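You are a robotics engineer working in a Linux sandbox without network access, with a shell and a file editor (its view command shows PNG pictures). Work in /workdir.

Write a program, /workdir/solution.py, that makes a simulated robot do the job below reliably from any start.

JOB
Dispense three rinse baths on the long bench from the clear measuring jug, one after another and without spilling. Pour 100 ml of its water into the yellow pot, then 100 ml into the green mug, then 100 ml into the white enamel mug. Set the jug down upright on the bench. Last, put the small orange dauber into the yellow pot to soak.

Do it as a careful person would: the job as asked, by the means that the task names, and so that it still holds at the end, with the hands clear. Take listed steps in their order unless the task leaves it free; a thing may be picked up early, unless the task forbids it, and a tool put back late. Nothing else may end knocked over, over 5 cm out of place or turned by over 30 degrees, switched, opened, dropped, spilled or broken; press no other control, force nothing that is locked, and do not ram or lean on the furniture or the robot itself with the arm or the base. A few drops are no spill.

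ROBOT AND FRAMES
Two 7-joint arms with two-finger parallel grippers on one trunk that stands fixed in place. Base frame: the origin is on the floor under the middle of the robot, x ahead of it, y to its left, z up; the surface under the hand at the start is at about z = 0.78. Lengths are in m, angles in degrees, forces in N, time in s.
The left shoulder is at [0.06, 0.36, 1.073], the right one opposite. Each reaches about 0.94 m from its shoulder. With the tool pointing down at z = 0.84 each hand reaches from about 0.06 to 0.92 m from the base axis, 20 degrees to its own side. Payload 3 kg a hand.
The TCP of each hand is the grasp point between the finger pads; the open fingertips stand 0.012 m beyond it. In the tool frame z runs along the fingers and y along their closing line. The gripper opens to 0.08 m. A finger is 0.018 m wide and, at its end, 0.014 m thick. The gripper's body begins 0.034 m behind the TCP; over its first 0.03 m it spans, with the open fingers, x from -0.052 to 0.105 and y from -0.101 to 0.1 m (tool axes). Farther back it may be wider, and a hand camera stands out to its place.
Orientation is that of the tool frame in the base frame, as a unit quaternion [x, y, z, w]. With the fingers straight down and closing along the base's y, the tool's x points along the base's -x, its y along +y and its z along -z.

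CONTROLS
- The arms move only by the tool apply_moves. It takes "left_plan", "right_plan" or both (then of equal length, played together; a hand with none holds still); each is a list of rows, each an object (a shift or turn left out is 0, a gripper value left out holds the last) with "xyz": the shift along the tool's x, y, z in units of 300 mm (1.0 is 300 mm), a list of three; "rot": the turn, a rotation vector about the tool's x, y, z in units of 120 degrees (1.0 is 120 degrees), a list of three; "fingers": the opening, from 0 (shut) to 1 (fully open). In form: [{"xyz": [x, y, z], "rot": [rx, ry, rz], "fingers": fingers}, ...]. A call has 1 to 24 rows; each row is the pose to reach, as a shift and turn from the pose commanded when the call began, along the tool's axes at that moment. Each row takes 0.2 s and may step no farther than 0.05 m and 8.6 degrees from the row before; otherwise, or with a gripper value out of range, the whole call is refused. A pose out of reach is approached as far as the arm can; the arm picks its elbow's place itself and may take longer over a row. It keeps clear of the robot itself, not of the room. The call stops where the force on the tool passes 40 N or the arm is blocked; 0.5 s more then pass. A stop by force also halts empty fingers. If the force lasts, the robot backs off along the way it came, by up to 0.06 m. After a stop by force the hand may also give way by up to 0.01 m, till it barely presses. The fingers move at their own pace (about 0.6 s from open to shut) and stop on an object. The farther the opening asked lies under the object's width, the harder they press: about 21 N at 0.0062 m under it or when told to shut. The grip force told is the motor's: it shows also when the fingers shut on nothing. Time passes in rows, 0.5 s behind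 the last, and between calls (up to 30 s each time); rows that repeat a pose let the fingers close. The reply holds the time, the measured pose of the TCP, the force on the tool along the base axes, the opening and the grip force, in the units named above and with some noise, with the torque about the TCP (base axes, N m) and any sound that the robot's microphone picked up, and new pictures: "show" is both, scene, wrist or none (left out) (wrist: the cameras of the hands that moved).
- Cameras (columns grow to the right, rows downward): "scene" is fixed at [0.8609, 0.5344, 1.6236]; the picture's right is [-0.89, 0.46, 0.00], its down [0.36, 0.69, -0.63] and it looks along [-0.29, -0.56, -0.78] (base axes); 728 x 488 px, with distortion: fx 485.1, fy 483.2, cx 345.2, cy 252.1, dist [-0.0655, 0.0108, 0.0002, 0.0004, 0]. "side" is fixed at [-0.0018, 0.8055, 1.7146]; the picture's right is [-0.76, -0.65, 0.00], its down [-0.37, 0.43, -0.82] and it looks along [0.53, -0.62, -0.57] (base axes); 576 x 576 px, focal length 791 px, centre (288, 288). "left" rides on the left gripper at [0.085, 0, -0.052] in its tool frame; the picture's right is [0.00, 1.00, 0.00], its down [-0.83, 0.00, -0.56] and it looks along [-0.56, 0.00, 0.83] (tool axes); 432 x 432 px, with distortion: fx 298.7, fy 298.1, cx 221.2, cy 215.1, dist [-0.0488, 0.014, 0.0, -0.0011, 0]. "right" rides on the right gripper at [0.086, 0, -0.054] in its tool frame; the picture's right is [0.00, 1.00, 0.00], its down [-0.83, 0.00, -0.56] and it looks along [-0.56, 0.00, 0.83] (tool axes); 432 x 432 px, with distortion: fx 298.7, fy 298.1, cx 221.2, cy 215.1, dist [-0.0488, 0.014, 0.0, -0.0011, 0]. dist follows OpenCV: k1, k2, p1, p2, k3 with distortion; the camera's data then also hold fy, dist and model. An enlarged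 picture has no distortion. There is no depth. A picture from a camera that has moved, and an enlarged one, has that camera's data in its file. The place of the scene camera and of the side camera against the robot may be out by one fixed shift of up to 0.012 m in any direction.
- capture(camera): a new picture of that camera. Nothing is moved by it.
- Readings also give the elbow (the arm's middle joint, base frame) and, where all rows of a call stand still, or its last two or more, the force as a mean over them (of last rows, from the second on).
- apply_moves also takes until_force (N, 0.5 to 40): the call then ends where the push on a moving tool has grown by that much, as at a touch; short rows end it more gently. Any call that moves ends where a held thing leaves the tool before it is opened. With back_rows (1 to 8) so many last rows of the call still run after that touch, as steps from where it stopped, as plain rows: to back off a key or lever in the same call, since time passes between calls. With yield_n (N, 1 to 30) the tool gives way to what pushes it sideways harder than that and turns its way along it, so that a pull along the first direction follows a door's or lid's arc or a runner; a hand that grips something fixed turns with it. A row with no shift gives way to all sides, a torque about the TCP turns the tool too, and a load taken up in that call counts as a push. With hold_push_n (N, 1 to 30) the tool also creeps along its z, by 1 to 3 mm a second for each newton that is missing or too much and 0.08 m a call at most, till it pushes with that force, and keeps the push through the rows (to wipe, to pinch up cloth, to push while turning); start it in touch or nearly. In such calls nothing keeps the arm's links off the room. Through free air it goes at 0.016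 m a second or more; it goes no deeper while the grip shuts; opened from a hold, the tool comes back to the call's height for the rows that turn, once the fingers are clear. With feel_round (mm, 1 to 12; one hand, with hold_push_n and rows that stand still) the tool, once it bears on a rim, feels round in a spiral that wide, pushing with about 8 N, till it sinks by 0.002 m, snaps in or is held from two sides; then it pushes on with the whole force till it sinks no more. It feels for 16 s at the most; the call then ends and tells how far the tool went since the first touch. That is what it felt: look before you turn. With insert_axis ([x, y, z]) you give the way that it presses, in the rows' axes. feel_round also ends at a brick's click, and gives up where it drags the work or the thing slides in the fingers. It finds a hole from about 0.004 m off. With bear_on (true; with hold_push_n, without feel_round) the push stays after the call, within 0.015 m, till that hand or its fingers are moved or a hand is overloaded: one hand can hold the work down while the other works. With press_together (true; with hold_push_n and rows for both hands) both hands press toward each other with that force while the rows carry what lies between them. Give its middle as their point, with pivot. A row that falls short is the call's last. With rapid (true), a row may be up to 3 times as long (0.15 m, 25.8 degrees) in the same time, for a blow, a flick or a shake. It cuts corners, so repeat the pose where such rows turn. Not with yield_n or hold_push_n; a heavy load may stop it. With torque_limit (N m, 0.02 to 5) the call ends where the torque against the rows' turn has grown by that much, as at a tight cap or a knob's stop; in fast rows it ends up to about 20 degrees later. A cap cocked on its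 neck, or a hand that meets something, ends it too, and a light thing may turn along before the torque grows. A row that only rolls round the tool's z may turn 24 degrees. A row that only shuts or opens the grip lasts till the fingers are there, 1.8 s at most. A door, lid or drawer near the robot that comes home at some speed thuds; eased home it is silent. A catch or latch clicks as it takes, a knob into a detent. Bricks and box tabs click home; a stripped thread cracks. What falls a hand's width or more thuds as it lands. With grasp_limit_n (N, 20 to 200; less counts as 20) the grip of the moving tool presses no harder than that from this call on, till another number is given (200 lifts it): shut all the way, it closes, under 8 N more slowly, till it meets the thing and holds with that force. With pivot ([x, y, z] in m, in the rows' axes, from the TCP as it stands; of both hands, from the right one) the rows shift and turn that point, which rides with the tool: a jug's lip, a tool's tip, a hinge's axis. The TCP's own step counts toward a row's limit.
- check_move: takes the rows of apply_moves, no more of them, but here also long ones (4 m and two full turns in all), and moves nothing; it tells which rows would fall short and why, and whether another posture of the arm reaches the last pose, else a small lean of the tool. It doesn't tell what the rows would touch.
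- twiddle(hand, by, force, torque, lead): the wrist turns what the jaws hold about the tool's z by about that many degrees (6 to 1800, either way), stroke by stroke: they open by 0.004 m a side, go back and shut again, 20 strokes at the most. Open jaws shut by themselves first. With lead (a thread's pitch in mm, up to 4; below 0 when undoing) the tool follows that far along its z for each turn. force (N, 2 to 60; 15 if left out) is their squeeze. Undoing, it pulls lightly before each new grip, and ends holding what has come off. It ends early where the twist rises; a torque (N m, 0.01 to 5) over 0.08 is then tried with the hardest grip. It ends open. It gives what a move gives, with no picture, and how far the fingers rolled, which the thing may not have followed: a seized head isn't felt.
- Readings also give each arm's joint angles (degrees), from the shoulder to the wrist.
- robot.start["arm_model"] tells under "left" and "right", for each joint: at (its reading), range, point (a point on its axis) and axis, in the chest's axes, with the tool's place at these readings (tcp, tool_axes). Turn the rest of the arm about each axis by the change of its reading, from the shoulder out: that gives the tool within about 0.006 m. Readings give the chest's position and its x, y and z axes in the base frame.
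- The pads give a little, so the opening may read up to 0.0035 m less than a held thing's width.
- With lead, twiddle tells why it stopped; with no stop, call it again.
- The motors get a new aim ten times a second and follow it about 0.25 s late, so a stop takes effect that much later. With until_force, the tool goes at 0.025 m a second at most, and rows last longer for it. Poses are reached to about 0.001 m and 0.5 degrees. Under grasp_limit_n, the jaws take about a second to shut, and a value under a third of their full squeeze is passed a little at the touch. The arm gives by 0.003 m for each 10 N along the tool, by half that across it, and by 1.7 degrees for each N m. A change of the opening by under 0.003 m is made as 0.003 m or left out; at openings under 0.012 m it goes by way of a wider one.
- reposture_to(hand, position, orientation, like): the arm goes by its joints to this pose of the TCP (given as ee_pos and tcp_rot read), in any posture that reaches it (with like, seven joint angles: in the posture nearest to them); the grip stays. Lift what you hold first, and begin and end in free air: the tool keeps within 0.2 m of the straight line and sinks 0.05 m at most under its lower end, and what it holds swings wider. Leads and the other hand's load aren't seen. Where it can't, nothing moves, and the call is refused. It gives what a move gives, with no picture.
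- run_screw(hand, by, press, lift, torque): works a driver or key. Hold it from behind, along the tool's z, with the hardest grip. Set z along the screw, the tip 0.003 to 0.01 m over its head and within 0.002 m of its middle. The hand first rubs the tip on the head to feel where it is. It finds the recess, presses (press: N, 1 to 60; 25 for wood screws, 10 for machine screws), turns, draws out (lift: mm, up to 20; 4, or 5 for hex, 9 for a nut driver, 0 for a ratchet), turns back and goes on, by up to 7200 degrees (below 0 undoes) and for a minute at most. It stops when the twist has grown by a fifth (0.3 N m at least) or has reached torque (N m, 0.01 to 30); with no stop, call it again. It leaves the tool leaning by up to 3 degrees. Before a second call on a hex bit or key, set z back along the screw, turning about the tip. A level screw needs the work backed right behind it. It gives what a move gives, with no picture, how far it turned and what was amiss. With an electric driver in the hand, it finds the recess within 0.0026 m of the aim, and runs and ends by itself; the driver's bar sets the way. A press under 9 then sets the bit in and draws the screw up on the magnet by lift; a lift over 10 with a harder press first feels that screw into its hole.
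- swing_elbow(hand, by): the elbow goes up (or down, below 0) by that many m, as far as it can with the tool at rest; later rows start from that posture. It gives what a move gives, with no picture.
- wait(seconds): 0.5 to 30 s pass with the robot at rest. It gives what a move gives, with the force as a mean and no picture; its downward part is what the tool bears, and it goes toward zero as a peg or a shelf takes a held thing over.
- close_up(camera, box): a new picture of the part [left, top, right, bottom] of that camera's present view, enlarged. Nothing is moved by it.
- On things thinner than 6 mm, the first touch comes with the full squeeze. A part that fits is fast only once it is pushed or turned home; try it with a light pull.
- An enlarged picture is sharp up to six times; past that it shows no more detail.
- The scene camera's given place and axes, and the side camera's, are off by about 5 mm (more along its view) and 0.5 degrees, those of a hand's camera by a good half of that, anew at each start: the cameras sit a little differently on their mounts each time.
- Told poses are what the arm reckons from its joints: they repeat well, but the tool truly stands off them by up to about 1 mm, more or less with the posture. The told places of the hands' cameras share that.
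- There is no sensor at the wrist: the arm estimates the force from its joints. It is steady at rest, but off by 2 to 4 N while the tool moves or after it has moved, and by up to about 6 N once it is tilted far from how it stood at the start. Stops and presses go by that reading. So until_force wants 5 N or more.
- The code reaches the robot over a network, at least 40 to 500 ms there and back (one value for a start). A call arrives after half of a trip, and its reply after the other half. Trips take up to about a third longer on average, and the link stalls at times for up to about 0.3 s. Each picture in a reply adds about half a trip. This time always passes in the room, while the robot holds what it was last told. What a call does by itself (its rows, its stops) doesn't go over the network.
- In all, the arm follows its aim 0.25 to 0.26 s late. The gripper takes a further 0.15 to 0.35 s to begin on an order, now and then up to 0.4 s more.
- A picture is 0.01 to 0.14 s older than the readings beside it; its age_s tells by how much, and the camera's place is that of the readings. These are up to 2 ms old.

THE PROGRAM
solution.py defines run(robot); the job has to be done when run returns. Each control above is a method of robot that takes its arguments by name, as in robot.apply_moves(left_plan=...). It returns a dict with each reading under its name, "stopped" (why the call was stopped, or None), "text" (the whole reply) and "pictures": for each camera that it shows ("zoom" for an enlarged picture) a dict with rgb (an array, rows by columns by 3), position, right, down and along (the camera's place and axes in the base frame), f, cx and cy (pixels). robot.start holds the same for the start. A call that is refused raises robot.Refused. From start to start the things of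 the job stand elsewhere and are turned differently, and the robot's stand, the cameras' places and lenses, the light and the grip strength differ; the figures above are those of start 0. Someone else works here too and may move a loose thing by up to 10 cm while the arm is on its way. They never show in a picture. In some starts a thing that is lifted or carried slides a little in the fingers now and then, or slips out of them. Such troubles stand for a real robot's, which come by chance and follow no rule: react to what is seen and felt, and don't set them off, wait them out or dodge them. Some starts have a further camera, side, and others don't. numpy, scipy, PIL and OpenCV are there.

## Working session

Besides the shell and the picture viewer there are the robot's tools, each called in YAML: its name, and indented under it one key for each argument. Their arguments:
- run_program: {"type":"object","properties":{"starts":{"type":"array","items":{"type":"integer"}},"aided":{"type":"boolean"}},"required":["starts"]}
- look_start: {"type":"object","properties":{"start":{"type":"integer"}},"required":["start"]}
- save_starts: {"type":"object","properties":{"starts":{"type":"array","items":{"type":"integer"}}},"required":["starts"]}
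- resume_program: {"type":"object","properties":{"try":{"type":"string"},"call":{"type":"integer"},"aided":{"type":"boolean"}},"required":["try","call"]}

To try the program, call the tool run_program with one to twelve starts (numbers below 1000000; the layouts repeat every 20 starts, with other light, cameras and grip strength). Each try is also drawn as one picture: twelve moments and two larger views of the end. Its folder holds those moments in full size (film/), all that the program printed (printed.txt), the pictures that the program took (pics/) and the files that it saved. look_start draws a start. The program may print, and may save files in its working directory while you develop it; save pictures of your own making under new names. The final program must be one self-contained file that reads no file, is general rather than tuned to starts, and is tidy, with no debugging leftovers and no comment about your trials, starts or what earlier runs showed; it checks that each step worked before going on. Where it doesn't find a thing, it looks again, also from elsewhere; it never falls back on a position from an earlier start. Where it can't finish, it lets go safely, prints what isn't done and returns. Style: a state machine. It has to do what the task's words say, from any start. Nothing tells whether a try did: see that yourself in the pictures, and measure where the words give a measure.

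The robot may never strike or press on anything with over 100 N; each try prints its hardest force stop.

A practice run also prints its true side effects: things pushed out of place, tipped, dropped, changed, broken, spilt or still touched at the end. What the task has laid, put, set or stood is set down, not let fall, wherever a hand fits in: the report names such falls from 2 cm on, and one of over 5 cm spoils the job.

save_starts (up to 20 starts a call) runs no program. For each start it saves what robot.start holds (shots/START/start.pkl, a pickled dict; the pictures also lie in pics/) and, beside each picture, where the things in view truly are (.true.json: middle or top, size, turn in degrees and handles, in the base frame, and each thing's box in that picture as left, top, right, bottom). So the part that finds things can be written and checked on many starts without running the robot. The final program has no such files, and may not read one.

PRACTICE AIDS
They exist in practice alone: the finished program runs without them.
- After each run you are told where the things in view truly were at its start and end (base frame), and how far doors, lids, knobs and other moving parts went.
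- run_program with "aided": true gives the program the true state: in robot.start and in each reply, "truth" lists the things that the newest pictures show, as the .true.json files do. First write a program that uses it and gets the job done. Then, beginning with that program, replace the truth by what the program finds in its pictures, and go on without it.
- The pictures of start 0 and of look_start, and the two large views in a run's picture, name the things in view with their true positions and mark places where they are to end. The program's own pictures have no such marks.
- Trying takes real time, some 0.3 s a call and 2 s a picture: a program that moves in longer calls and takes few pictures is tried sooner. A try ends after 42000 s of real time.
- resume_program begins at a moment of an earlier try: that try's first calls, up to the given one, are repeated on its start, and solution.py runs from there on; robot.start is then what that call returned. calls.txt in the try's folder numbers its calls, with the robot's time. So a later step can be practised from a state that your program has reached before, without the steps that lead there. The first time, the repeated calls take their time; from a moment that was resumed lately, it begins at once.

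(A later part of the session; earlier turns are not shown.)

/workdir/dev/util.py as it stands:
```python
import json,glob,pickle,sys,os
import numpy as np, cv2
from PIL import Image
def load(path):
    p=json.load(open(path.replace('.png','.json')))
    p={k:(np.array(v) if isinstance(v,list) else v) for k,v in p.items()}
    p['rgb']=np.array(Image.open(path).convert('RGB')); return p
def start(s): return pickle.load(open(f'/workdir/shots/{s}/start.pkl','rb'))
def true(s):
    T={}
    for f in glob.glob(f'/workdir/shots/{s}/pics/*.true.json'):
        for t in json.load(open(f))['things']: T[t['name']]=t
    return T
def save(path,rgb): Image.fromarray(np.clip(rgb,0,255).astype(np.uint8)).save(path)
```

```bash
cd /workdir; cat src/s3_view.py src/s4_find.py
```

```text
from s1_geometry import *  # BUILD-DROP


# ---------------------------------------------------------------- pictures

COLOURS = {     # the range of hues, the least saturation and the least brightness
    'yellow': (34, 68, 0.55, 14), 'green': (85, 165, 0.33, 14), 'orange': (4, 28, 0.45, 60),
    'shaded orange': (4, 26, 0.45, 14)}


class View:
    """A picture and the camera that took it; `mount` corrects the camera's told pose."""

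    def __init__(self, picture, mount=np.eye(4), camera=None):
        self.rgb, self.camera = picture['rgb'], camera
        self.told = framed(picture['position'], picture['right'], picture['down'], picture['along'])
        self.pose = self.told @ mount
        self.focal = np.array([picture['f'], picture.get('fy', picture['f'])])
        self.centre = np.array([picture['cx'], picture['cy']])
        self.distortion = np.zeros(5) if picture.get('dist') is None else picture['dist']
        self.size = np.array(self.rgb.shape[1::-1])
        self.clear = np.ones(self.rgb.shape[:2], np.uint8)
        self.tone = cv2.GaussianBlur(np.log(self.rgb.astype(np.float32) + 25), (0, 0), 0.7)

    @property
    def eye(self):
        return self.pose[:3, 3]

    def pixels(self, points):
        local = (points - self.eye) @ self.pose[:3, :3]
        flat = np.clip(local[..., :2] / np.maximum(local[..., 2:], 1e-3), -1.5, 1.5)
        x, y = flat[..., 0], flat[..., 1]
        k1, k2, p1, p2, k3 = self.distortion
        r2 = x * x + y * y
        radial = 1 + r2 * (k1 + r2 * (k2 + r2 * k3))
        bent = np.stack([x * radial + 2 * p1 * x * y + p2 * (r2 + 2 * x * x),
                         y * radial + 2 * p2 * x * y + p1 * (r2 + 2 * y * y)], -1)
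        return bent * self.focal + self.centre

    def shows(self, pixels):
        column, row = np.moveaxis(np.clip(pixels, 0, self.size - 1).astype(int), -1, 0)
        return ((pixels > 2) & (pixels < self.size - 3)).all(-1) & (self.clear[row, column] > 0)

    def blank_out(self, solids):
        """Ignore what lies behind these convex solids, each given by points."""
        for points in solids:
            if ((points - self.eye) @ self.pose[:3, 2]).min() > 0.02:
                cv2.fillConvexPoly(self.clear, cv2.convexHull(self.pixels(points).astype(np.int32)), 0)

    def scale(self, point):
        """Pixels for each metre at that point."""
        return self.focal[0] / max((point - self.eye) @ self.pose[:3, 2], 0.02)

    def spot(self, pixel, height):
        """The point that high over the bench which is seen at a pixel."""
        aim = np.asarray(pixel, float)
        for _ in range(4):
            ray = self.pose[:3, :3] @ [*(aim - self.centre) / self.focal, 1]
            aim = aim + pixel - self.pixels(self.eye + ray)
        return self.eye + ray * (BENCH_Z + height - self.eye[2]) / min(ray[2], -1e-3)

    def coloured(self, name):
        """1 for each pixel that has that colour, else 0."""
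        blurred = cv2.GaussianBlur(self.rgb.astype(np.float32), (0, 0), 0.7)
        hue, saturation, value = cv2.split(cv2.cvtColor(blurred, cv2.COLOR_RGB2HSV))
        if name == 'pale':
            return ((saturation < 0.3) & (value > 60)).astype(np.float32)
        low, high, rich, bright = COLOURS[name]
        return ((hue > low) & (hue < high) & (saturation > rich) & (value > bright)).astype(np.float32)

    def plan(self, image, xs, ys, height):
        """An image of this view laid on a level plane (rows along x), and where that is in view."""
        pixels = self.pixels(np.stack(np.broadcast_arrays(xs[:, None], ys, BENCH_Z + height), -1))
        return sampled(image, pixels), self.shows(pixels)


def sampled(image, pixels):
    pixels = pixels.astype(np.float32)
    return cv2.remap(image, pixels[..., 0], pixels[..., 1], cv2.INTER_LINEAR, borderMode=cv2.BORDER_REPLICATE)


def edge_offsets(view, points, ridge, width):
    """Look across a curve for an edge (or a thin bright ridge) within about that width.

    Gives the curve's normals in the picture, how far along them the edge lies, how sure that is,
    and the width, all in pixels.
    """
    pixels = view.pixels(points)
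    along = np.gradient(pixels, axis=0)
    along /= np.linalg.norm(along, axis=1, keepdims=True) + 1e-9
    normals = along[:, ::-1] * [-1, 1]
    scale = view.scale(points.mean(0))
    spread = max(width * scale, 0.8)
    offsets = np.arange(-int(3 * spread + 6), int(3 * spread + 6) + 0.1, 0.5)
    across = pixels[:, None] + normals[:, None] * offsets[:, None]
    profile = sum(sampled(view.tone, across + k * along[:, None]) for k in (-2, 0, 2)) / 3
    if ridge:
        blur = 2 * max(0.0008 * scale, 0.8)
        strength = np.maximum(-gaussian_filter1d(profile.mean(2), blur, axis=1, order=2) * blur ** 2, 0) ** 2
    else:
        strength = ((gaussian_filter1d(profile, 1.5, axis=1, order=1) * 1.5) ** 2).sum(2)
    weights = strength / (strength.max(1, keepdims=True) + 0.02 ** 2) * np.exp(-0.5 * (offsets / spread) ** 2)
    found = (weights * offsets).sum(1) / (weights.sum(1) + 1e-9)
    return normals, found, weights.max(1) * view.shows(pixels), spread


def fit_edges(views, model, guess, doubt, widths):
    """Fit the numbers of a model to the edges in the views, within ever narrower widths.

    `model(numbers, view)` lists curves as (points, is a ridge); `doubt` tells how far each number may
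    be off the guess. Gives the numbers and, for each view, how well each curve lies on an edge (0 to 1).
    """
    guess, doubt = np.asarray(guess, float), np.asarray(doubt, float)
    numbers = guess.copy()
    for width in widths:
        normal, pull, support = np.diag(doubt ** -2), (guess - numbers) / doubt ** 2, []
        for view in views:
            curves = model(numbers, view)
            varied = [model(numbers + change, view) for change in np.diag(doubt * 1e-3)]
            support.append([])
            for k, (points, ridge) in enumerate(curves):
                normals, found, sure, spread = edge_offsets(view, points, ridge, width)
                moves = view.pixels(np.stack([other[k][0] for other in varied])) - view.pixels(points)
                slopes = (moves * normals).sum(2) / (doubt * 1e-3)[:, None]
                normal += slopes * sure @ slopes.T / spread ** 2
                pull += slopes @ (sure * found) / spread ** 2
                support[-1].append(sure.sum() / max(view.shows(view.pixels(points)).sum(), 5))
        numbers = numbers + np.linalg.solve(normal, pull)
    return numbers, np.array(support)


def calibrate(picture, tool):
    """The error in a hand camera's mount, from where it sees the edges of the open fingers."""
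    view, steps = View(picture), np.linspace(0, 1, 10)
    edges = [lattice([0.0104], [sign * 0.0485], 0.012 * steps - 0.0039) for sign in (1, -1)]
    edges += [lattice(0.014 * steps - 0.0054, [sign * 0.0475], [-0.0059]) for sign in (1, -1)]
    points = np.vstack(edges)
    outward = np.sign(points) * [0, 0.0012, 0]
    shifts = lattice(np.arange(-9, 10), np.arange(-9, 10), np.arange(-13.5, 14, 1.5)) / 1000
    outside, inside = (sampled(view.tone.mean(2), view.pixels(
        carried(tool, points + side * outward) - (shifts @ view.told[:3, :3].T)[:, None])) for side in (1, -1))
    rough = shifts[np.clip(outside - inside, -1, 0.7).mean(1).argmax()]

    def model(six, _):
        return [(carried(view.told @ inverse(view.told @ nudge(six)) @ tool, edge), False) for edge in edges]

    six, _ = fit_edges([view], model, [*rough, 0, 0, 0], [0.003] * 3 + [0.005, 0.005, 0.17],
                       [0.0007, 0.0005, 0.0003, 0.0003, 0.0002])
    return nudge(six)


def find_bench(views):
    """The x of the bench's near edge: the bench is a dark band between the floor and the wall."""
    xs, ys = np.arange(0.1, 1.3, 0.004), np.arange(-0.3, 0.4, 0.01)
    depth = round(BENCH_DEPTH / 0.004)
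    score = 0
    for view in views:
        tone, shown = view.plan(view.tone.mean(2), xs, ys, 0.0)
        rise = np.clip(np.roll(tone, -3, 0) - np.roll(tone, 3, 0), -0.6, 0.6)
        rise = (rise * (np.roll(shown, -3, 0) & np.roll(shown, 3, 0))).mean(1)
        score = score + rise[depth:] - rise[:-depth]
    return xs[np.argmax(gaussian_filter1d(score, 2))]
from s2_shapes import *  # BUILD-DROP
from s3_view import *  # BUILD-DROP


# ---------------------------------------------------------------- outlines

def cone_sides(eye, foot, slope, heights):
    """The two straight outlines of a cone round the z axis, as seen from the eye."""
    facing = np.degrees(np.arctan2(eye[1], eye[0]))
    aside = np.degrees(np.arccos(np.clip((foot + slope * eye[2]) / np.hypot(eye[0], eye[1]), -1, 1)))
    return [ring(foot + slope * heights, heights, facing + sign * aside) for sign in (1, -1)]


def strap_sides(eye, line, thickness, width):
    """The two outlines of a straight, flat strap in the x-z plane, as seen from the eye."""
    normal = np.cross(unit(line[-1] - line[0]), [0, 1, 0])
    sight = line - eye
    thick, wide = thickness * sight[:, 1:2], -width * (sight @ normal)[:, None]
    offset = (thickness * thick * normal + width * wide * [0, 1, 0]) / np.hypot(thick, wide)
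    return [line + offset, line - offset]


def shoreline(pose, level):
    """Where level water meets the jug's wall, in the jug's frame."""
    angles, heights = np.arange(0, 360, 4), level
    for _ in range(3):
        points = ring(jug_inner(heights), heights, angles)
        heights = level - points[:, :2] @ pose[2, :2] / pose[2, 2]
    return points


def outline(thing, pose, view):
    """The curves by which a cup or the jug is fitted; the rim comes first."""
    eye = carried(inverse(pose), view.eye[None])[0]
    angles = np.arange(-180, 180, 4)
    if thing == JUG:
        facing = np.degrees(np.arctan2(eye[1], eye[0]))
        ridges = [ring(JUG_RIM + spout(JUG_HEIGHT, angles), JUG_HEIGHT, angles)]
        edges = [ring(jug_inner(JUG_FLOOR), JUG_FLOOR, facing + np.arange(-75, 76, 4))]
        edges += cone_sides(eye, jug_outer(0), jug_outer(1) - jug_outer(0), np.linspace(0.03, 0.11, 14))
        edges += strap_sides(eye, HANDLE_BAR, 0.0037, 0.0105) + strap_sides(eye, HANDLE_TOP, 0.0054, 0.0105)
    else:
        ridges, edges = [], [ring(*thing.seam, angles[::2])]
        wall = min(thing.rim, thing.seam[0] + 0.0015) if thing != ENAMEL else thing.foot
        edges += cone_sides(eye, thing.foot, (wall - thing.foot) / thing.height, np.linspace(0.015, 0.065, 8))
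    return [(carried(pose, c), True) for c in ridges] + [(carried(pose, c), False) for c in edges]


def fit_standing(views, thing, pose):
    """A standing cup's or the jug's pose, fitted from near by, and how well its rim shows at best."""
    def placed(numbers):
        return pose @ shift(*numbers[:2]) @ turn(z=numbers[2])

    numbers, support = fit_edges(views, lambda numbers, view: outline(thing, placed(numbers), view), np.zeros(3),
                                 [0.01, 0.01, 5 if thing == JUG else 1e-3], [0.003, 0.002, 0.0015, 0.001, 0.001, 0.001])
    return placed(numbers), support[:, 0].max()


def fit_swivels(views, things):
    """How each hand camera is turned on its mount, from seeing the same things from several places."""
    cameras, things = list(SIDES), {thing: pose for thing, pose in things.items() if thing != DAUBER}
    pivot = shift(0, 0.035, 0.09)       # the fingertips, which calibration has already put right

    def swivel(numbers, camera):
        return pivot @ turn(*numbers[3 * cameras.index(camera):][:3]) @ inverse(pivot)

    def model(numbers, view):
        seen = view.pose @ inverse(view.pose @ swivel(numbers, view.camera))
        return [curve for (thing, pose), (x, y) in zip(things.items(), numbers[6:].reshape(-1, 2))
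                for curve in outline(thing, seen @ shift(x, y) @ pose, view)[:1 if thing == JUG else 3]]

    doubt = [0.4, 0.4, 0.15] * 2 + [0.004] * 2 * len(things)
    numbers, _ = fit_edges(views, model, np.zeros(len(doubt)), doubt, [0.005, 0.004, 0.003, 0.002, 0.002] + [0.001] * 4)
    return {camera: swivel(numbers, camera) for camera in cameras}


def find_level(view, pose, levels):
    """The one of these levels at which the view shows a water line most clearly."""
    pixels = view.pixels(np.stack([carried(pose, shoreline(pose, level)) for level in levels]))
    tangents = unit(np.gradient(pixels, axis=1))
    across, along = (((sampled(view.tone, pixels + step) - sampled(view.tone, pixels - step)) ** 2).sum(2)
                     for step in (tangents[..., ::-1] * [-1, 1], tangents))
    shown = view.shows(pixels)
    return levels[((shown * (across - along) / (across + along + 0.08 ** 2)).sum(1) / (shown.sum(1) + 10)).argmax()]


def fit_carried(view, tool, fresh_grip, levels=None):
    """How the jug hangs in the other hand's fingers and, if levels to try are given, how much water it holds.

    Gives the grip and the volume, each None where the view does not show it. The numbers fitted are: how far
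    the jug has slid, spun, been pried and twisted; how far aside and away it seems to be; its level; and how
    the camera is rolled, which the level water tells.
    """
    sight = unit(tool[:3, 3] - 0.05 * UP - view.eye)

    def grip(numbers):
        return turn(z=-numbers[1]) @ shift(z=numbers[0]) @ fresh_grip @ turn(*numbers[2:4])

    def unrolled(numbers):
        return grip(numbers) @ turn(*-numbers[7] * unit(sight * [1, 1, 0]) @ tool[:3, :3])

    def seeming(numbers):
        return shift(*numbers[4] * unit(np.cross(UP, sight)) + numbers[5] * sight) @ tool @ inverse(grip(numbers))

    def dry(numbers, _):
        return outline(JUG, seeming(numbers), view)

    def wet(numbers, _):
        water = shoreline(tool @ inverse(unrolled(numbers)), numbers[6])
        return dry(numbers, view) + [(carried(seeming(numbers), water), False)]

    weights = [1, 1] + [0.3] * 6        # rim and bottom count most
    fits = [fit_edges([view], dry, [slide, 0, 0, twist, 0, 0], [0.003, 6, 1, 1.5 + abs(twist) / 3, 0.002, 1e-4],
                      [0.003, 0.003, 0.002, 0.0015, 0.001, 0.0007])
            for slide in np.arange(0, 0.04, 0.006) for twist in (0, 10, -10)]
    fits.sort(key=lambda fit: 0.03 * abs(fit[0][3]) - fit[1][0] @ weights)
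    if fits[0][1][0, :2].mean() < 0.45:
        return None, None
    if levels is None:
        return grip(fits[0][0]), None
    fits = [fit_edges([view], wet, [*six, find_level(view, seeming(six), levels), 0],
                      [0.002, 3, 1, 1, 0.002, 0.003, 0.002, 1], [0.0015, 0.001, 0.0007, 0.0005, 0.0004, 0.0004])
            for six, _ in fits[:3]]
    numbers, (support,) = max(fits, key=lambda fit: fit[1][0] @ [*weights, 1.5])
    return (unrolled(numbers), volume_below(numbers[6])) if support[-1] > 0.4 else (grip(numbers), None)


# ---------------------------------------------------------------- finding the things

GRID = 0.0015
MOVED_AT_MOST = 0.125      # how far from its last known place a thing is sought


def annulus(inner, outer):
    """An averaging kernel on the search grid, and the doubled direction of each of its cells."""
    x, y = np.meshgrid(*[np.arange(-int(outer / GRID) - 1, int(outer / GRID) + 2) * GRID] * 2, indexing='ij')
    radius = np.hypot(x, y)
    kernel = np.clip(np.minimum(radius - inner, outer - radius) / GRID + 0.5, 0, 1)
    return (kernel / kernel.sum()).astype(np.float32), (2 * np.arctan2(y, x)).astype(np.float32)


def rim_of(thing):
    """The radius and height of the ring by which a cup or the jug is sought."""
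    return (JUG_RIM, JUG_HEIGHT) if thing == JUG else thing.seam


def rim_scores(view, thing, xs, ys, partly):
    """For each place on the grid, how much the view looks like the rim of that cup or of the jug there.

    With `partly`, a rim that runs out of the picture is judged by the part that shows.
    """
    radius, height = rim_of(thing)
    tone, shown = view.plan(view.tone, xs, ys, height)
    dx, dy = np.gradient(tone, axis=(0, 1))
    power = (dx * dx + dy * dy).sum(2) + (0.03 if thing == JUG else 0.07) ** 2
    kernel, doubled = annulus(radius - 0.0025, radius + 0.0025)
    score = (cv2.filter2D((dx * dx - dy * dy).sum(2) / power * shown, -1, kernel * np.cos(doubled))
             + cv2.filter2D(2 * (dx * dy).sum(2) / power * shown, -1, kernel * np.sin(doubled)))
    if partly:
        score /= np.maximum(cv2.filter2D(shown.astype(np.float32), -1, kernel), 0.5)

    def share(colour, inner, outer):
        return cv2.filter2D(view.plan(view.coloured(colour), xs, ys, height)[0] * shown, -1, annulus(inner, outer)[0])

    if thing == POT:
        return score * np.minimum(share('yellow', 0.029, 0.037) / 0.85, 1)
    if thing == MUG:
        return score * share('pale', 0.02, 0.034) * np.minimum(share('green', 0.04, 0.05) / 0.15, 1)
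    if thing == ENAMEL:
        return score * share('pale', 0.025, 0.04) * np.maximum(1 - 1.5 * share('green', 0.04, 0.047), 0)
    return score


def find_rim(views, thing, room, near=None, within=np.inf):
    """The likeliest place of a cup or the jug, on the whole bench or near a pose, with each view's score."""
    low, high = np.array([room.edge + 0.01, -0.38]), np.array([room.edge + BENCH_DEPTH - 0.06, 0.4])
    if near is not None:
        low, high = near[:2, 3] - within, near[:2, 3] + within
    border = 45
    xs, ys = (np.arange(a - border * GRID, b + border * GRID, GRID) for a, b in zip(low, high))
    scores = np.maximum([rim_scores(view, thing, xs, ys, within < 0.02) for view in views], 0)
    nearby = maximum_filter(scores, (1, 5, 5))[:, border:-border, border:-border]
    total = nearby.sum(0) + 0.2 * scores.sum(0)[border:-border, border:-border]
    xs, ys = xs[border:-border], ys[border:-border]
    for other, pose in room.things.items():
        if other not in (thing, DAUBER):
            total[np.hypot(xs[:, None] - pose[0, 3], ys - pose[1, 3]) < 0.06] = 0
    i, j = np.unravel_index(total.argmax(), total.shape)
    return xs[i], ys[j], nearby[:, i, j]


def find_yaw(views, thing, x, y, known):
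    """How a mug or the jug is turned: its handle shows as a bar that differs from both its sides."""
    if thing == JUG:
        line, aside = lattice(np.linspace(-0.066, -0.09, 8), [0], [0.135]), 0.016
    else:
        angles = np.radians(np.linspace(70, 0, 8))
        line = np.stack([0.047 + (thing.handle - 0.051) * np.cos(angles), 0 * angles,
                         0.052 + (thing.height - 0.06) * np.sin(angles)], 1)
        aside = 0.012
    yaws = np.arange(0, 360, 2)
    poses = np.stack([standing(x, y, yaw) for yaw in yaws])
    score = 0 if known is None else 0.2 * np.exp(-0.5 * (wrapped(yaws - heading(known)) / 15) ** 2)
    for view in views:
        middle, left, right = (sampled(view.tone, view.pixels(carried(poses, line + [0, offset, 0])))
                               for offset in (0, aside, -aside))
        contrast = np.minimum(np.linalg.norm(middle - left, axis=2), np.linalg.norm(middle - right, axis=2))
        contrast = np.maximum(contrast - 0.5 * np.linalg.norm(left - right, axis=2), 0)
        pixels = view.pixels(carried(poses, line))
        fitting = 1 if thing == JUG else sampled(view.coloured('green' if thing == MUG else 'pale'), pixels)
        score = score + (contrast / (contrast + 0.3) * (0.1 + 0.9 * fitting) * view.shows(pixels)).mean(1)
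        if thing == JUG:        # the spout lies opposite
            angles = np.arange(-16, 17, 4)
            tip, inside, outside = (sampled(view.tone.mean(2), view.pixels(carried(poses, ring(
                JUG_RIM + spout(JUG_HEIGHT, angles) + offset, JUG_HEIGHT, angles)))) for offset in (0, -0.004, 0.004))
            score = score + 2 * np.clip(tip - (inside + outside) / 2, -0.15, 0.15).mean(1)
    return yaws[gaussian_filter1d(score, 1.5, mode='wrap').argmax()]


def overlap(view, orange, pose):
    """How well the dauber in that pose covers the orange around it (0 to 1), and the middle of its image."""
    pixels = view.pixels(carried(pose, np.maximum(DAUBER_HULL, [-1, -1, 0.005])))
    drawn = np.zeros(orange.shape, np.uint8)
    cv2.fillConvexPoly(drawn, cv2.convexHull((16 * pixels).astype(np.int32)), 1, shift=4)
    if not drawn.any():
        return 0.0, pixels.mean(0)
    reach = 2 * int(0.02 * view.scale(pose[:3, 3])) + 1
    either = np.maximum(drawn, orange * cv2.dilate(drawn, np.ones((reach, reach), np.uint8)))
    return (drawn * orange).sum() / either.sum(), np.argwhere(drawn).mean(0)[::-1]


def lying_along(view, blob):
    """The pose of a dauber that lies along an orange blob, with its white foot at the brighter end."""
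    pixels = np.argwhere(blob)[:, ::-1]
    middle = view.spot(pixels.mean(0), 0.0105)
    x, y, _ = view.spot(pixels.mean(0) + np.linalg.eigh(np.cov(pixels.T))[1][:, 1], 0.0105) - middle
    poses = np.stack([shift(*middle) @ turn(z=np.degrees(np.arctan2(y, x)) + flip) @ turn(y=90) @ shift(z=-0.029)
                      for flip in (0, 180)])
    feet = carried(poses, lattice([-0.008], [-0.004, 0, 0.004], [0, 0.002, 0.004]))
    return poses[sampled(view.tone, view.pixels(feet)).sum((1, 2)).argmax()]


def find_dauber(views, room, known=None):
    """The dauber's likeliest pose, standing or lying, with each view's score; near the known pose and like it."""
    oranges = [view.coloured('orange') for view in views]
    best, best_scores = None, np.zeros(len(views))
    for view, orange in zip(views, oranges):
        count, labels, stats, middles = cv2.connectedComponentsWithStats(orange.astype(np.uint8))
        for blob in range(1, count):
            place = view.spot(middles[blob], 0.02)
            area = stats[blob, cv2.CC_STAT_AREA] / view.scale(place) ** 2
            if not (1.5e-4 < area < 2e-3 and 0 < place[0] - room.edge < BENCH_DEPTH and abs(place[1]) < 0.39):
                continue
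            for pose, height in ((standing(*place[:2]), 0.029), (lying_along(view, labels == blob), 0.0105)):
                if known is not None and (apart(pose, known) > MOVED_AT_MOST or pose[:3, 2] @ known[:3, 2] < 0.7):
                    continue
                for _ in range(2):
                    drawn = overlap(view, orange, pose)[1]
                    pose = shift(*view.spot(middles[blob], height) - view.spot(drawn, height)) @ pose
                scores = np.array([overlap(*pair, pose)[0] for pair in zip(views, oranges)])
                if scores.sum() + scores.max() > best_scores.sum() + best_scores.max():
                    best, best_scores = pose, scores
    return best, best_scores
```

```bash
cd /workdir; cmp solution.py dev/final_v3.py && python3 -c "import solution; print('ok')"; python3 -m pyflakes solution.py 2>&1 | head
```

```text
ok
python3.13: No module named pyflakes
```

run_program:
  starts: [153,103,104,105,106,107,115,117]
  aided: false

```text
start 153: the program ran to its end; ended at 595 s after 302 calls; force stops 0; side effects: none; picture: runs/029_start153/film.png
truly, at the start (base frame, m): measuring jug middle [0.802, 0.116, 0.852], turned 104.0 degrees; yellow pot middle [0.824, -0.217, 0.83], turned -103.0 degrees; mug middle [0.513, -0.03, 0.827], turned -105.0 degrees; enamel mug middle [0.5, 0.193, 0.82], turned 100.0 degrees; long bench top top [0.66, 0.05, 0.78], turned 180.0 degrees; mask dauber middle [0.619, -0.05, 0.807], turned 92.0 degrees; power board middle [0.74, -0.48, 0.813], turned -87.0 degrees
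truly, at the end (base frame, m): measuring jug middle [0.714, 0.107, 0.852], turned -118.0 degrees; yellow pot middle [0.822, -0.218, 0.83], turned -102.0 degrees; mug middle [0.513, -0.03, 0.827], turned -105.0 degrees; enamel mug middle [0.498, 0.195, 0.82], turned 100.0 degrees; long bench top top [0.66, 0.05, 0.78], turned 180.0 degrees; mask dauber middle [0.819, -0.219, 0.816], turned 46.0 degrees
yellow pot: 98 ml
green mug: 102 ml
enamel mug: 97 ml

start 103: the program ran to its end; ended at 358 s after 190 calls; force stops 0; side effects: none; picture: runs/029_start103/film.png
truly, at the start (base frame, m): measuring jug middle [0.724, 0.238, 0.852], turned 15.0 degrees; yellow pot middle [0.68, -0.04, 0.83], turned -2.0 degrees; mug middle [0.45, -0.107, 0.827], turned 166.0 degrees; enamel mug middle [0.463, 0.24, 0.82], turned -141.0 degrees; long bench top top [0.61, 0.05, 0.78], turned -180.0 degrees; mask dauber middle [0.723, 0.054, 0.807], turned -32.0 degrees; power board middle [0.69, -0.48, 0.813], turned -87.0 degrees
truly, at the end (base frame, m): measuring jug middle [0.513, 0.06, 0.852], turned 1.0 degrees; yellow pot middle [0.68, -0.041, 0.83], turned -3.0 degrees; mug middle [0.45, -0.107, 0.827], turned 166.0 degrees; enamel mug middle [0.463, 0.24, 0.82], turned -141.0 degrees; long bench top top [0.61, 0.05, 0.78], turned -180.0 degrees; mask dauber middle [0.68, -0.043, 0.814], turned -84.0 degrees
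TAKE_JUG: the jug slid in the fingers
yellow pot: 95 ml
green mug: 99 ml
enamel mug: 95 ml

start 104: the program ran to its end; ended at 405 s after 225 calls; force stops 0; side effects: none; picture: runs/029_start104/film.png
truly, at the start (base frame, m): measuring jug middle [0.798, -0.02, 0.852], turned -10.0 degrees; yellow pot middle [0.666, -0.167, 0.83], turned 103.0 degrees; mug middle [0.507, 0.031, 0.827], turned -15.0 degrees; enamel mug middle [0.685, 0.198, 0.82], turned 176.0 degrees; long bench top top [0.66, 0.0, 0.78], turned 180.0 degrees; mask dauber middle [0.57, -0.172, 0.807], turned 146.0 degrees
truly, at the end (base frame, m): measuring jug middle [0.762, 0.008, 0.852], turned 148.0 degrees; yellow pot middle [0.669, -0.167, 0.83], turned 103.0 degrees; mug middle [0.507, 0.031, 0.827], turned -15.0 degrees; enamel mug middle [0.685, 0.198, 0.82], turned 176.0 degrees; long bench top top [0.66, 0.0, 0.78], turned 180.0 degrees; mask dauber middle [0.668, -0.168, 0.815], turned 77.0 degrees
yellow pot: 97 ml
green mug: 101 ml
enamel mug: 101 ml

start 105: the program ran to its end; ended at 369 s after 176 calls; force stops 0; side effects: none; picture: runs/029_start105/film.png
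truly, at the start (base frame, m): measuring jug middle [0.59, 0.037, 0.852], turned -99.0 degrees; yellow pot middle [0.372, -0.16, 0.83], turned -143.0 degrees; mug middle [0.417, -0.024, 0.827], turned 64.0 degrees; enamel mug middle [0.334, 0.167, 0.82], turned -166.0 degrees; long bench top top [0.46, 0.05, 0.78], turned -180.0 degrees; mask dauber middle [0.623, -0.094, 0.807], turned -103.0 degrees; power board middle [0.54, -0.48, 0.813], turned -87.0 degrees
truly, at the end (base frame, m): measuring jug middle [0.573, 0.133, 0.852], turned 122.0 degrees; yellow pot middle [0.372, -0.161, 0.83], turned -143.0 degrees; mug middle [0.417, -0.024, 0.827], turned 64.0 degrees; enamel mug middle [0.334, 0.167, 0.82], turned -166.0 degrees; long bench top top [0.46, 0.05, 0.78], turned -180.0 degrees; mask dauber middle [0.371, -0.162, 0.817], turned -170.0 degrees
yellow pot: 99 ml
green mug: 96 ml
enamel mug: 101 ml

start 106: the program ran to its end; ended at 268 s after 150 calls; force stops 0; side effects: none; picture: runs/029_start106/film.png
truly, at the start (base frame, m): measuring jug middle [0.75, 0.101, 0.852], turned 151.0 degrees; yellow pot middle [0.623, -0.196, 0.83], turned 120.0 degrees; mug middle [0.499, -0.037, 0.827], turned 87.0 degrees; enamel mug middle [0.539, 0.184, 0.82], turned 35.0 degrees; long bench top top [0.66, 0.0, 0.78], turned 180.0 degrees; mask dauber middle [0.633, -0.039, 0.807], turned -9.0 degrees
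truly, at the end (base frame, m): measuring jug middle [0.758, 0.099, 0.852], turned 149.0 degrees; yellow pot middle [0.62, -0.196, 0.83], turned 119.0 degrees; mug middle [0.499, -0.037, 0.827], turned 87.0 degrees; enamel mug middle [0.539, 0.184, 0.82], turned 35.0 degrees; long bench top top [0.66, 0.0, 0.78], turned 180.0 degrees; mask dauber middle [0.62, -0.199, 0.815], turned -60.0 degrees
yellow pot: 97 ml
green mug: 95 ml
enamel mug: 101 ml

start 107: the program ran to its end; ended at 438 s after 189 calls; force stops 0; side effects: none; picture: runs/029_start107/film.png
truly, at the start (base frame, m): measuring jug middle [0.78, -0.026, 0.852], turned -138.0 degrees; yellow pot middle [0.569, -0.182, 0.83], turned -106.0 degrees; mug middle [0.568, 0.027, 0.827], turned 68.0 degrees; enamel mug middle [0.58, 0.207, 0.82], turned -76.0 degrees; long bench top top [0.66, 0.05, 0.78], turned -180.0 degrees; mask dauber middle [0.622, -0.078, 0.807], turned -51.0 degrees; power board middle [0.74, -0.48, 0.813], turned -87.0 degrees
truly, at the end (base frame, m): measuring jug middle [0.772, 0.015, 0.852], turned -119.0 degrees; yellow pot middle [0.571, -0.183, 0.83], turned -106.0 degrees; mug middle [0.568, 0.027, 0.827], turned 68.0 degrees; enamel mug middle [0.579, 0.209, 0.82], turned -76.0 degrees; long bench top top [0.66, 0.05, 0.78], turned -180.0 degrees; mask dauber middle [0.572, -0.182, 0.815], turned 154.0 degrees
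yellow pot: 95 ml
green mug: 103 ml
enamel mug: 95 ml

start 115: the program ran to its end; ended at 1405 s after 743 calls; force stops 0; side effects: spilled 11 ml or g; something was spilt; picture: runs/029_start115/film.png
truly, at the start (base frame, m): measuring jug middle [0.823, 0.1, 0.852], turned -179.0 degrees; yellow pot middle [0.529, -0.218, 0.83], turned -105.0 degrees; mug middle [0.561, -0.006, 0.827], turned 129.0 degrees; enamel mug middle [0.507, 0.206, 0.82], turned 34.0 degrees; long bench top top [0.66, 0.05, 0.78], turned 180.0 degrees; mask dauber middle [0.819, -0.093, 0.807], turned 5.0 degrees
truly, at the end (base frame, m): measuring jug middle [0.577, 0.137, 0.852], turned 93.0 degrees; yellow pot middle [0.528, -0.219, 0.83], turned -105.0 degrees; mug middle [0.561, -0.006, 0.827], turned 129.0 degrees; enamel mug middle [0.507, 0.206, 0.82], turned 34.0 degrees; long bench top top [0.66, 0.05, 0.78], turned 180.0 degrees; mask dauber middle [0.819, -0.093, 0.807], turned 5.0 degrees
TAKE_JUG: stopped in row 11 (left hand): the held thing left the tool; the commanded pose is now the measured one
TAKE_JUG: stopped in row 13 (right hand): the held thing left the tool; the commanded pose is now the measured one
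yellow pot: 95 ml
Not done: the bath in the green mug, the bath in the enamel mug, setting the jug down, soaking the dauber

start 117: the program ran to its end; ended at 385 s after 194 calls; force stops 0; side effects: none; picture: runs/029_start117/film.png
truly, at the start (base frame, m): measuring jug middle [0.756, 0.165, 0.852], turned -71.0 degrees; yellow pot middle [0.511, -0.288, 0.83], turned -49.0 degrees; mug middle [0.667, -0.035, 0.827], turned -9.0 degrees; enamel mug middle [0.51, 0.146, 0.82], turned 172.0 degrees; long bench top top [0.61, 0.0, 0.78], turned -180.0 degrees; mask dauber middle [0.597, -0.185, 0.807], turned 41.0 degrees; power board middle [0.69, -0.53, 0.813], turned -87.0 degrees
truly, at the end (base frame, m): measuring jug middle [0.716, 0.127, 0.852], turned 150.0 degrees; yellow pot middle [0.508, -0.287, 0.83], turned -49.0 degrees; mug middle [0.667, -0.035, 0.827], turned -9.0 degrees; enamel mug middle [0.51, 0.146, 0.82], turned 172.0 degrees; long bench top top [0.61, 0.0, 0.78], turned -180.0 degrees; mask dauber middle [0.502, -0.287, 0.817], turned 7.0 degrees
yellow pot: 99 ml
green mug: 101 ml
enamel mug: 95 ml
```

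```bash
cd /workdir/runs/029_start115; cat printed.txt; ls pics | wc -l; ls film; head -120 calls.txt | cut -c1-160
```

```text
TAKE_JUG: stopped in row 11 (left hand): the held thing left the tool; the commanded pose is now the measured one
TAKE_JUG: stopped in row 13 (right hand): the held thing left the tool; the commanded pose is now the measured one
yellow pot: 95 ml
Not done: the bath in the green mug, the bath in the enamel mug, setting the jug down, soaking the dauber
568
00_0s.png
01_40s.png
02_94s.png
03_147s.png
04_214s.png
05_340s.png
06_470s.png
07_731s.png
08_857s.png
09_1007s.png
10_1249s.png
11_1405s.png
1 0.5 s check_move
2 5.3 s apply_moves
3 10.1 s apply_moves
4 10.2 s check_move
5 15.1 s apply_moves
6 19.9 s apply_moves
7 21.0 s wait
8 21.1 s capture
9 21.2 s capture
10 23.4 s check_move
11 27.2 s apply_moves
12 31.1 s apply_moves
13 31.2 s check_move
14 35.0 s apply_moves
15 38.9 s apply_moves
16 40.0 s wait
17 40.1 s capture
18 40.3 s capture
19 50.5 s apply_moves
20 51.6 s wait
21 51.8 s capture
22 52.1 s capture
23 54.5 s apply_moves
24 55.6 s wait
25 55.7 s capture
26 55.9 s capture
27 62.0 s apply_moves
28 63.2 s apply_moves
29 64.4 s wait
30 67.1 s apply_moves
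31 67.9 s apply_moves
32 69.0 s wait
33 70.0 s apply_moves
34 71.1 s wait
35 72.7 s apply_moves
36 72.9 s check_move
37 78.1 s apply_moves
38 78.2 s check_move
39 82.0 s apply_moves
40 85.8 s apply_moves
41 86.0 s check_move
42 89.8 s apply_moves
43 93.7 s apply_moves
44 94.8 s wait
45 94.9 s capture
46 95.0 s capture
47 97.2 s check_move
48 101.1 s apply_moves
49 104.9 s apply_moves
50 105.0 s check_move
51 108.8 s apply_moves
52 112.7 s apply_moves
53 120.6 s apply_moves
54 121.7 s wait
55 121.8 s capture
56 122.0 s capture
57 124.5 s apply_moves
58 125.7 s wait
59 125.8 s capture
60 126.0 s capture
61 132.1 s apply_moves
62 133.5 s apply_moves
63 134.6 s wait
64 138.9 s apply_moves
65 139.0 s capture
66 139.2 s close_up
67 140.9 s check_move
68 145.4 s apply_moves
69 147.5 s wait
70 147.6 s capture
71 147.8 s close_up
72 149.9 s check_move
73 151.8 s apply_moves
74 153.9 s wait
75 154.0 s capture
76 154.2 s close_up
77 156.6 s check_move
78 162.0 s apply_moves
79 163.1 s wait
80 163.2 s capture
81 163.4 s capture
82 164.1 s capture
83 164.2 s close_up
84 169.4 s apply_moves
85 170.6 s wait
86 170.7 s capture
87 170.8 s capture
88 173.2 s apply_moves
89 178.7 s apply_moves
90 182.9 s apply_moves
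91 183.3 s check_move
92 188.8 s apply_moves
93 190.9 s wait
94 191.0 s capture
95 191.2 s close_up
96 192.4 s check_move
97 197.6 s apply_moves
98 198.7 s wait
99 198.8 s capture
100 199.0 s capture
101 199.7 s capture
102 199.9 s close_up
103 204.7 s apply_moves
104 205.8 s wait
105 205.9 s capture
106 206.1 s capture
107 208.4 s apply_moves
108 213.8 s apply_moves
109 218.2 s apply_moves
110 218.7 s check_move
111 224.2 s apply_moves
112 226.3 s wait
113 226.4 s capture
114 226.6 s close_up
115 228.7 s check_move
116 232.3 s apply_moves
117 233.4 s wait
118 233.5 s capture
119 233.7 s capture
120 236.0 s apply_moves
```

View /workdir/runs/029_start115/film.png

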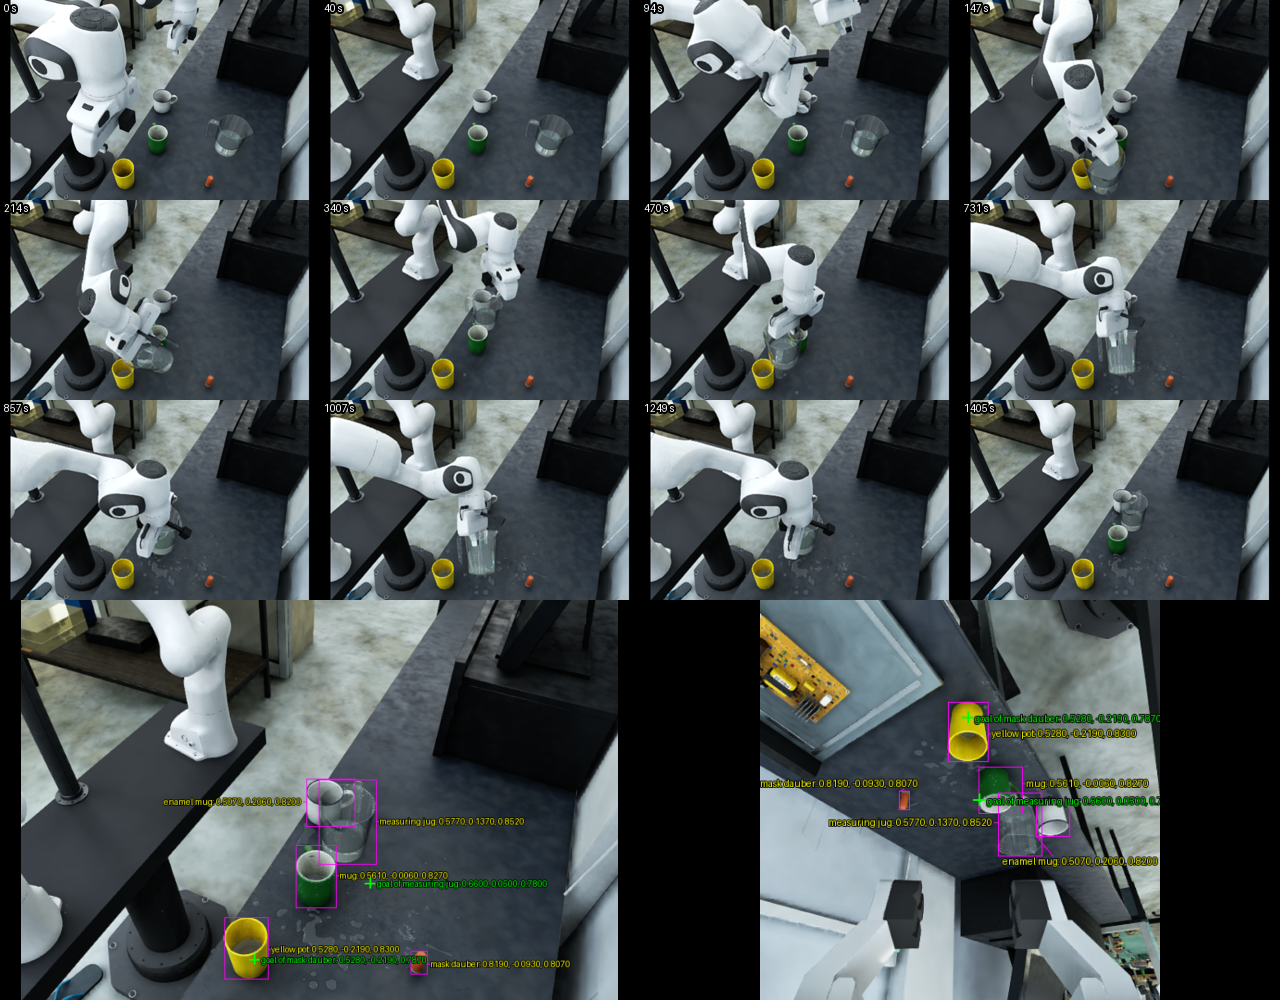

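```bash
cd /workdir/runs/029_start115; sed -n '120,440p' calls.txt | awk '{printf "%s:%s:%s ", $1,$2,substr($4,1,2)} NR%14==0{print ""}'; echo; ls pics | grep png | tr '\n' ' ' | cut -c1-3000; cat ../../dev/t_m.py; tail -12 ../../dev/replay.py
```

```text
120:236.0:ap 121:239.4:ap 122:242.9:ap 123:244.9:ap 124:246.0:wa 125:248.7:ap 126:249.8:wa 127:249.9:ca 128:250.1:ca 129:255.4:ch 130:259.9:ap 131:265.4:ap 132:266.4:wa 133:266.6:ca 
134:266.8:ca 135:269.3:ap 136:270.4:wa 137:270.5:ca 138:270.7:ca 139:276.9:ap 140:278.3:ap 141:279.4:wa 142:282.5:ap 143:283.3:ap 144:284.4:wa 145:285.6:ap 146:286.8:wa 147:288.2:ap 
148:288.3:ch 149:293.8:ap 150:293.9:ch 151:297.7:ap 152:301.5:ap 153:301.7:ch 154:305.5:ap 155:309.3:ap 156:310.4:wa 157:310.5:ca 158:310.7:ca 159:312.6:ch 160:314.2:ap 161:314.3:ch 
162:316.0:ap 163:317.1:wa 164:317.2:ca 165:317.4:ca 166:317.9:ch 167:321.7:ap 168:325.6:ap 169:325.7:ch 170:329.5:ap 171:333.4:ap 172:340.0:ap 173:341.1:wa 174:341.2:ca 175:341.4:ca 
176:343.8:ap 177:344.9:wa 178:345.0:ca 179:345.2:ca 180:351.3:ap 181:352.7:ap 182:353.8:wa 183:358.0:ap 184:358.1:ca 185:358.3:cl 186:360.0:ch 187:365.5:ap 188:371.0:ap 189:373.1:wa 
190:373.2:ca 191:373.4:cl 192:375.2:ch 193:379.8:ap 194:380.9:wa 195:381.1:ca 196:381.2:ca 197:381.8:ca 198:382.0:cl 199:386.9:ap 200:388.0:wa 201:388.1:ca 202:388.3:ca 203:390.6:ap 
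204:396.0:ap 205:400.2:ap 206:400.6:ch 207:405.2:ap 208:407.3:wa 209:407.4:ca 210:407.6:cl 211:409.3:ch 212:413.9:ap 213:415.0:wa 214:415.1:ca 215:415.3:ca 216:416.0:ca 217:416.1:cl 
218:421.3:ap 219:422.4:wa 220:422.5:ca 221:422.7:ca 222:425.0:ap 223:430.5:ap 224:434.7:ap 225:435.2:ch 226:439.8:ap 227:441.9:wa 228:442.0:ca 229:442.2:cl 230:444.1:ch 231:448.7:ap 
232:450.0:wa 233:450.1:ca 234:450.3:ca 235:451.0:ca 236:451.2:cl 237:456.3:ap 238:457.4:wa 239:457.5:ca 240:457.7:ca 241:460.0:ap 242:465.6:ap 243:469.9:ap 244:470.3:ch 245:474.1:ap 
246:476.2:wa 247:476.3:ca 248:476.5:cl 249:478.2:ch 250:482.2:ap 251:483.3:wa 252:483.4:ca 253:483.6:ca 254:484.3:ca 255:484.4:cl 256:489.5:ap 257:490.6:wa 258:490.8:ca 259:491.0:ca 
260:493.5:ap 261:499.1:ap 262:503.3:ap 263:503.7:ch 264:508.4:ap 265:510.5:wa 266:510.6:ca 267:510.8:cl 268:512.9:ch 269:517.5:ap 270:518.6:wa 271:518.8:ca 272:519.0:ca 273:519.8:ca 
274:519.9:cl 275:525.3:ap 276:526.4:wa 277:526.5:ca 278:526.7:ca 279:529.1:ap 280:534.5:ap 281:538.9:ap 282:539.3:ch 283:544.0:ap 284:546.0:wa 285:546.2:ca 286:546.3:cl 287:548.4:ch 
288:552.5:ap 289:553.5:wa 290:553.7:ca 291:553.9:ca 292:554.5:ca 293:554.6:cl 294:556.1:ch 295:560.7:ap 296:565.4:ap 297:570.0:ap 298:571.1:wa 299:571.2:ca 300:571.4:ca 301:573.6:ap 
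302:577.0:ap 303:580.2:ap 304:581.4:ap 305:582.5:wa 306:585.1:ap 307:586.2:wa 308:586.4:ca 309:586.5:ca 310:591.7:ch 311:595.9:ap 312:600.1:ap 313:605.5:ap 314:606.7:wa 315:606.8:ca 
316:607.0:ca 317:609.5:ap 318:610.6:wa 319:610.7:ca 320:610.9:ca 321:617.0:ap 322:618.3:ap 323:619.4:wa 324:623.6:ap 325:623.7:ca 326:623.9:cl 327:625.8:ch 328:628.1:ap 329:630.2:wa 
330:630.3:ca 331:630.5:cl 332:632.9:ch 333:637.9:ap 334:639.0:wa 335:639.1:ca 336:639.3:ca 337:640.0:ca 338:640.2:cl 339:645.3:ap 340:646.4:wa 341:646.5:ca 342:646.6:ca 343:649.0:ap 
344:654.5:ap 345:658.7:ap 346:659.2:ch 347:664.2:ap 348:666.3:wa 349:666.4:ca 350:666.6:cl 351:668.7:ch 352:670.3:ap 353:672.4:wa 354:672.5:ca 355:672.7:cl 356:675.0:ch 357:679.7:ap 
358:680.8:wa 359:680.9:ca 360:681.0:ca 361:681.7:ca 362:681.9:cl 363:686.8:ap 364:687.9:wa 365:688.0:ca 366:688.2:ca 367:690.5:ap 368:695.9:ap 369:700.2:ap 370:700.7:ch 371:705.7:ap 
372:707.8:wa 373:707.9:ca 374:708.1:cl 375:709.7:ch 376:714.8:ap 377:715.9:wa 378:716.0:ca 379:716.2:ca 380:716.9:ca 381:717.0:cl 382:722.0:ap 383:723.1:wa 384:723.2:ca 385:723.4:ca 
386:725.7:ap 387:731.1:ap 388:735.3:ap 389:735.8:ch 390:740.6:ap 391:742.8:wa 392:742.9:ca 393:743.0:cl 394:745.8:ch 395:750.4:ap 396:751.6:wa 397:751.7:ca 398:751.9:ca 399:752.7:ca 
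400:752.9:cl 401:758.0:ap 402:759.1:wa 403:759.2:ca 404:759.5:ca 405:762.0:ap 406:767.4:ap 407:771.6:ap 408:772.2:ch 409:776.8:ap 410:778.9:wa 411:779.0:ca 412:779.2:cl 413:780.6:ch 
414:785.4:ap 415:786.5:wa 416:786.6:ca 417:786.8:ca 418:787.6:ca 419:787.8:cl 420:793.1:ap 421:794.3:wa 422:794.4:ca 423:794.6:ca 424:796.8:ap 425:802.3:ap 426:806.6:ap 427:806.9:ch 
428:811.5:ap 429:813.7:wa 430:813.8:ca 431:814.0:cl 432:816.2:ch 433:821.1:ap 434:822.2:wa 435:822.3:ca 436:822.5:ca 437:823.2:ca 438:823.4:cl 439:828.5:ap 440:829.6:wa 
000_left.png 000_right.png 000_scene.png 000_side.png 011_left.png 012_right.png 022_left.png 024_right.png 028_left.png 029_right.png 033_left.png 034_right.png 059_left.png 060_right.png 072_left.png 073_right.png 076_left.png 077_right.png 083_right.png 084_zoom.png 090_right.png 091_zoom.png 095_right.png 096_zoom.png 101_left.png 102_right.png 103_right.png 104_zoom.png 108_left.png 109_right.png 118_right.png 119_zoom.png 124_left.png 125_right.png 126_right.png 127_zoom.png 130_left.png 131_right.png 140_right.png 141_zoom.png 145_left.png 146_right.png 155_left.png 156_right.png 162_left.png 163_right.png 167_left.png 168_right.png 189_left.png 190_right.png 196_left.png 197_right.png 208_left.png 209_right.png 212_left.png 213_right.png 219_right.png 220_zoom.png 225_right.png 226_zoom.png 231_left.png 232_right.png 233_right.png 234_zoom.png 237_left.png 238_right.png 246_right.png 247_zoom.png 251_left.png 252_right.png 253_right.png 254_zoom.png 258_left.png 259_right.png 266_right.png 267_zoom.png 272_left.png 273_right.png 274_right.png 275_zoom.png 278_left.png 279_right.png 287_right.png 288_zoom.png 292_left.png 293_right.png 294_right.png 295_zoom.png 298_left.png 299_right.png 307_right.png 308_zoom.png 312_left.png 313_right.png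 314_right.png 315_zoom.png 319_left.png 320_right.png 327_right.png 328_zoom.png 332_left.png 333_right.png 334_right.png 336_zoom.png 342_left.png 343_right.png 352_left.png 353_right.png 359_left.png 360_right.png 363_left.png 364_right.png 370_left.png 371_zoom.png 375_left.png 376_zoom.png 380_left.png 381_right.png 382_left.png 383_zoom.png 386_left.png 387_right.png 395_left.png 396_zoom.png 400_left.png 401_zoom.png 405_left.png 406_right.png 407_left.png 408_zoom.png 411_left.png 412_right.png 420_left.png 421_zoom.png 425_left.png 426_right.png 427_left.png 428_zoom.png 431_left.png 432_right.png 440_left.png 441_zoom.png 445_left.png 446_right.png 447_left.png 448_zoom.png 451_left.png 452_right.png 460_left.png 461_zoom.png 465_left.png 466_right.png 467_left.png 468_zoom.png 471_left.png 472_right.png 480_left.png 481_zoom.png 485_left.png 486_right.png 487_left.png 488_zoom.png 491_left.png 492_right.png 499_left.png 500_zoom.png 505_left.png 506_right.png 507_left.png 508_zoom.png 511_left.png 512_right.png 519_left.png 520_zoom.png 524_left.png 525_right.png 526_left.png 527_zoom.png 530_left.png 531_right.png 539_left.png 540_zoom.png 544_left.png 545_right.png 546_left.png 547_zoom.png 550_left.png 551_right.png 559_left.png 560_zoom.png 564_left.png 565_right.png 566_left.png 567_zoom.png 570_left.png 571_right.png 578_left.png 579_zoom.png 583_left.png 584_right.png 585_left.png 586_zoom.png 590_left.png 591_right.png 598_left.png 599_zoom.png 603_left.png 604_right.png 605_left.png 606_zoom.png 609_left.png 610_right.png 618_left.png 619_zoom.png 623_left.png 624_right.png 625_left.png 626_zoom.png 629_left.png 630_right.png 637_left.png 638_zoom.png 642_left.png 643_right.png 644_l
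from data import *
d=sys.argv[1]; names=sys.argv[4:]; S=int(sys.argv[2]); ims=[]
for n in names:
    f=glob.glob(f'../runs/{d}/pics/{n}_*.png')[0]; im=cv2.resize(np.clip(load(f)['rgb']*1.25,0,255).astype(np.uint8),(S,S),interpolation=cv2.INTER_AREA); cv2.putText(im,n,(5,20),0,0.7,(255,255,0),2); ims.append(im)
save('m.png',tile(ims,int(sys.argv[3])))
    OUT.append(dict(file=F.file,state=STATE,mount=JOB.eyes.mounts[view.camera],clear=view.clear,tool=tool,fresh=fresh,grip=JOB.grip,levels=levels,out=r,mounts=dict(JOB.eyes.mounts),side=JOB.arm.side)); return r
S.fit_carried=fit
OWN=[]; _look=S.Job.look
def look(self):
    r=_look(self)
    if self.held==S.JUG: OWN.append(dict(file=files[F.k-(2 if self.arm.side=='left' else 1)],other=files[F.k-(1 if self.arm.side=='left' else 2)],state=STATE,side=self.arm.side,mounts=dict(self.eyes.mounts),fresh=self.fresh_grip,grip=self.grip,tool=self.arm.pose,things={str(k):v for k,v in self.room.things.items()}))
    return r
S.Job.look=look
F=Fake()
try: S.run(F)
except Off: pass
pickle.dump((OUT,OWN),open(f'/workdir/dev/rp_{s}.pkl','wb'))
```

save_starts:
  starts: [115]

```text
shots/115: start.pkl, pics/000_scene.true.json, pics/000_right.true.json, pics/000_left.true.json, pics/000_side.true.json
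```

```bash
cd /workdir/dev; python3 t_m.py 029_start115 320 5 091 096 119 141 226 247 267 288 308 328 376 396 401 421 441 461 481 500 520 540; timeout 400 python3 replay.py 029_start115 2>&1 | tail -30
```

```text
diverged at /059_left.png right
```

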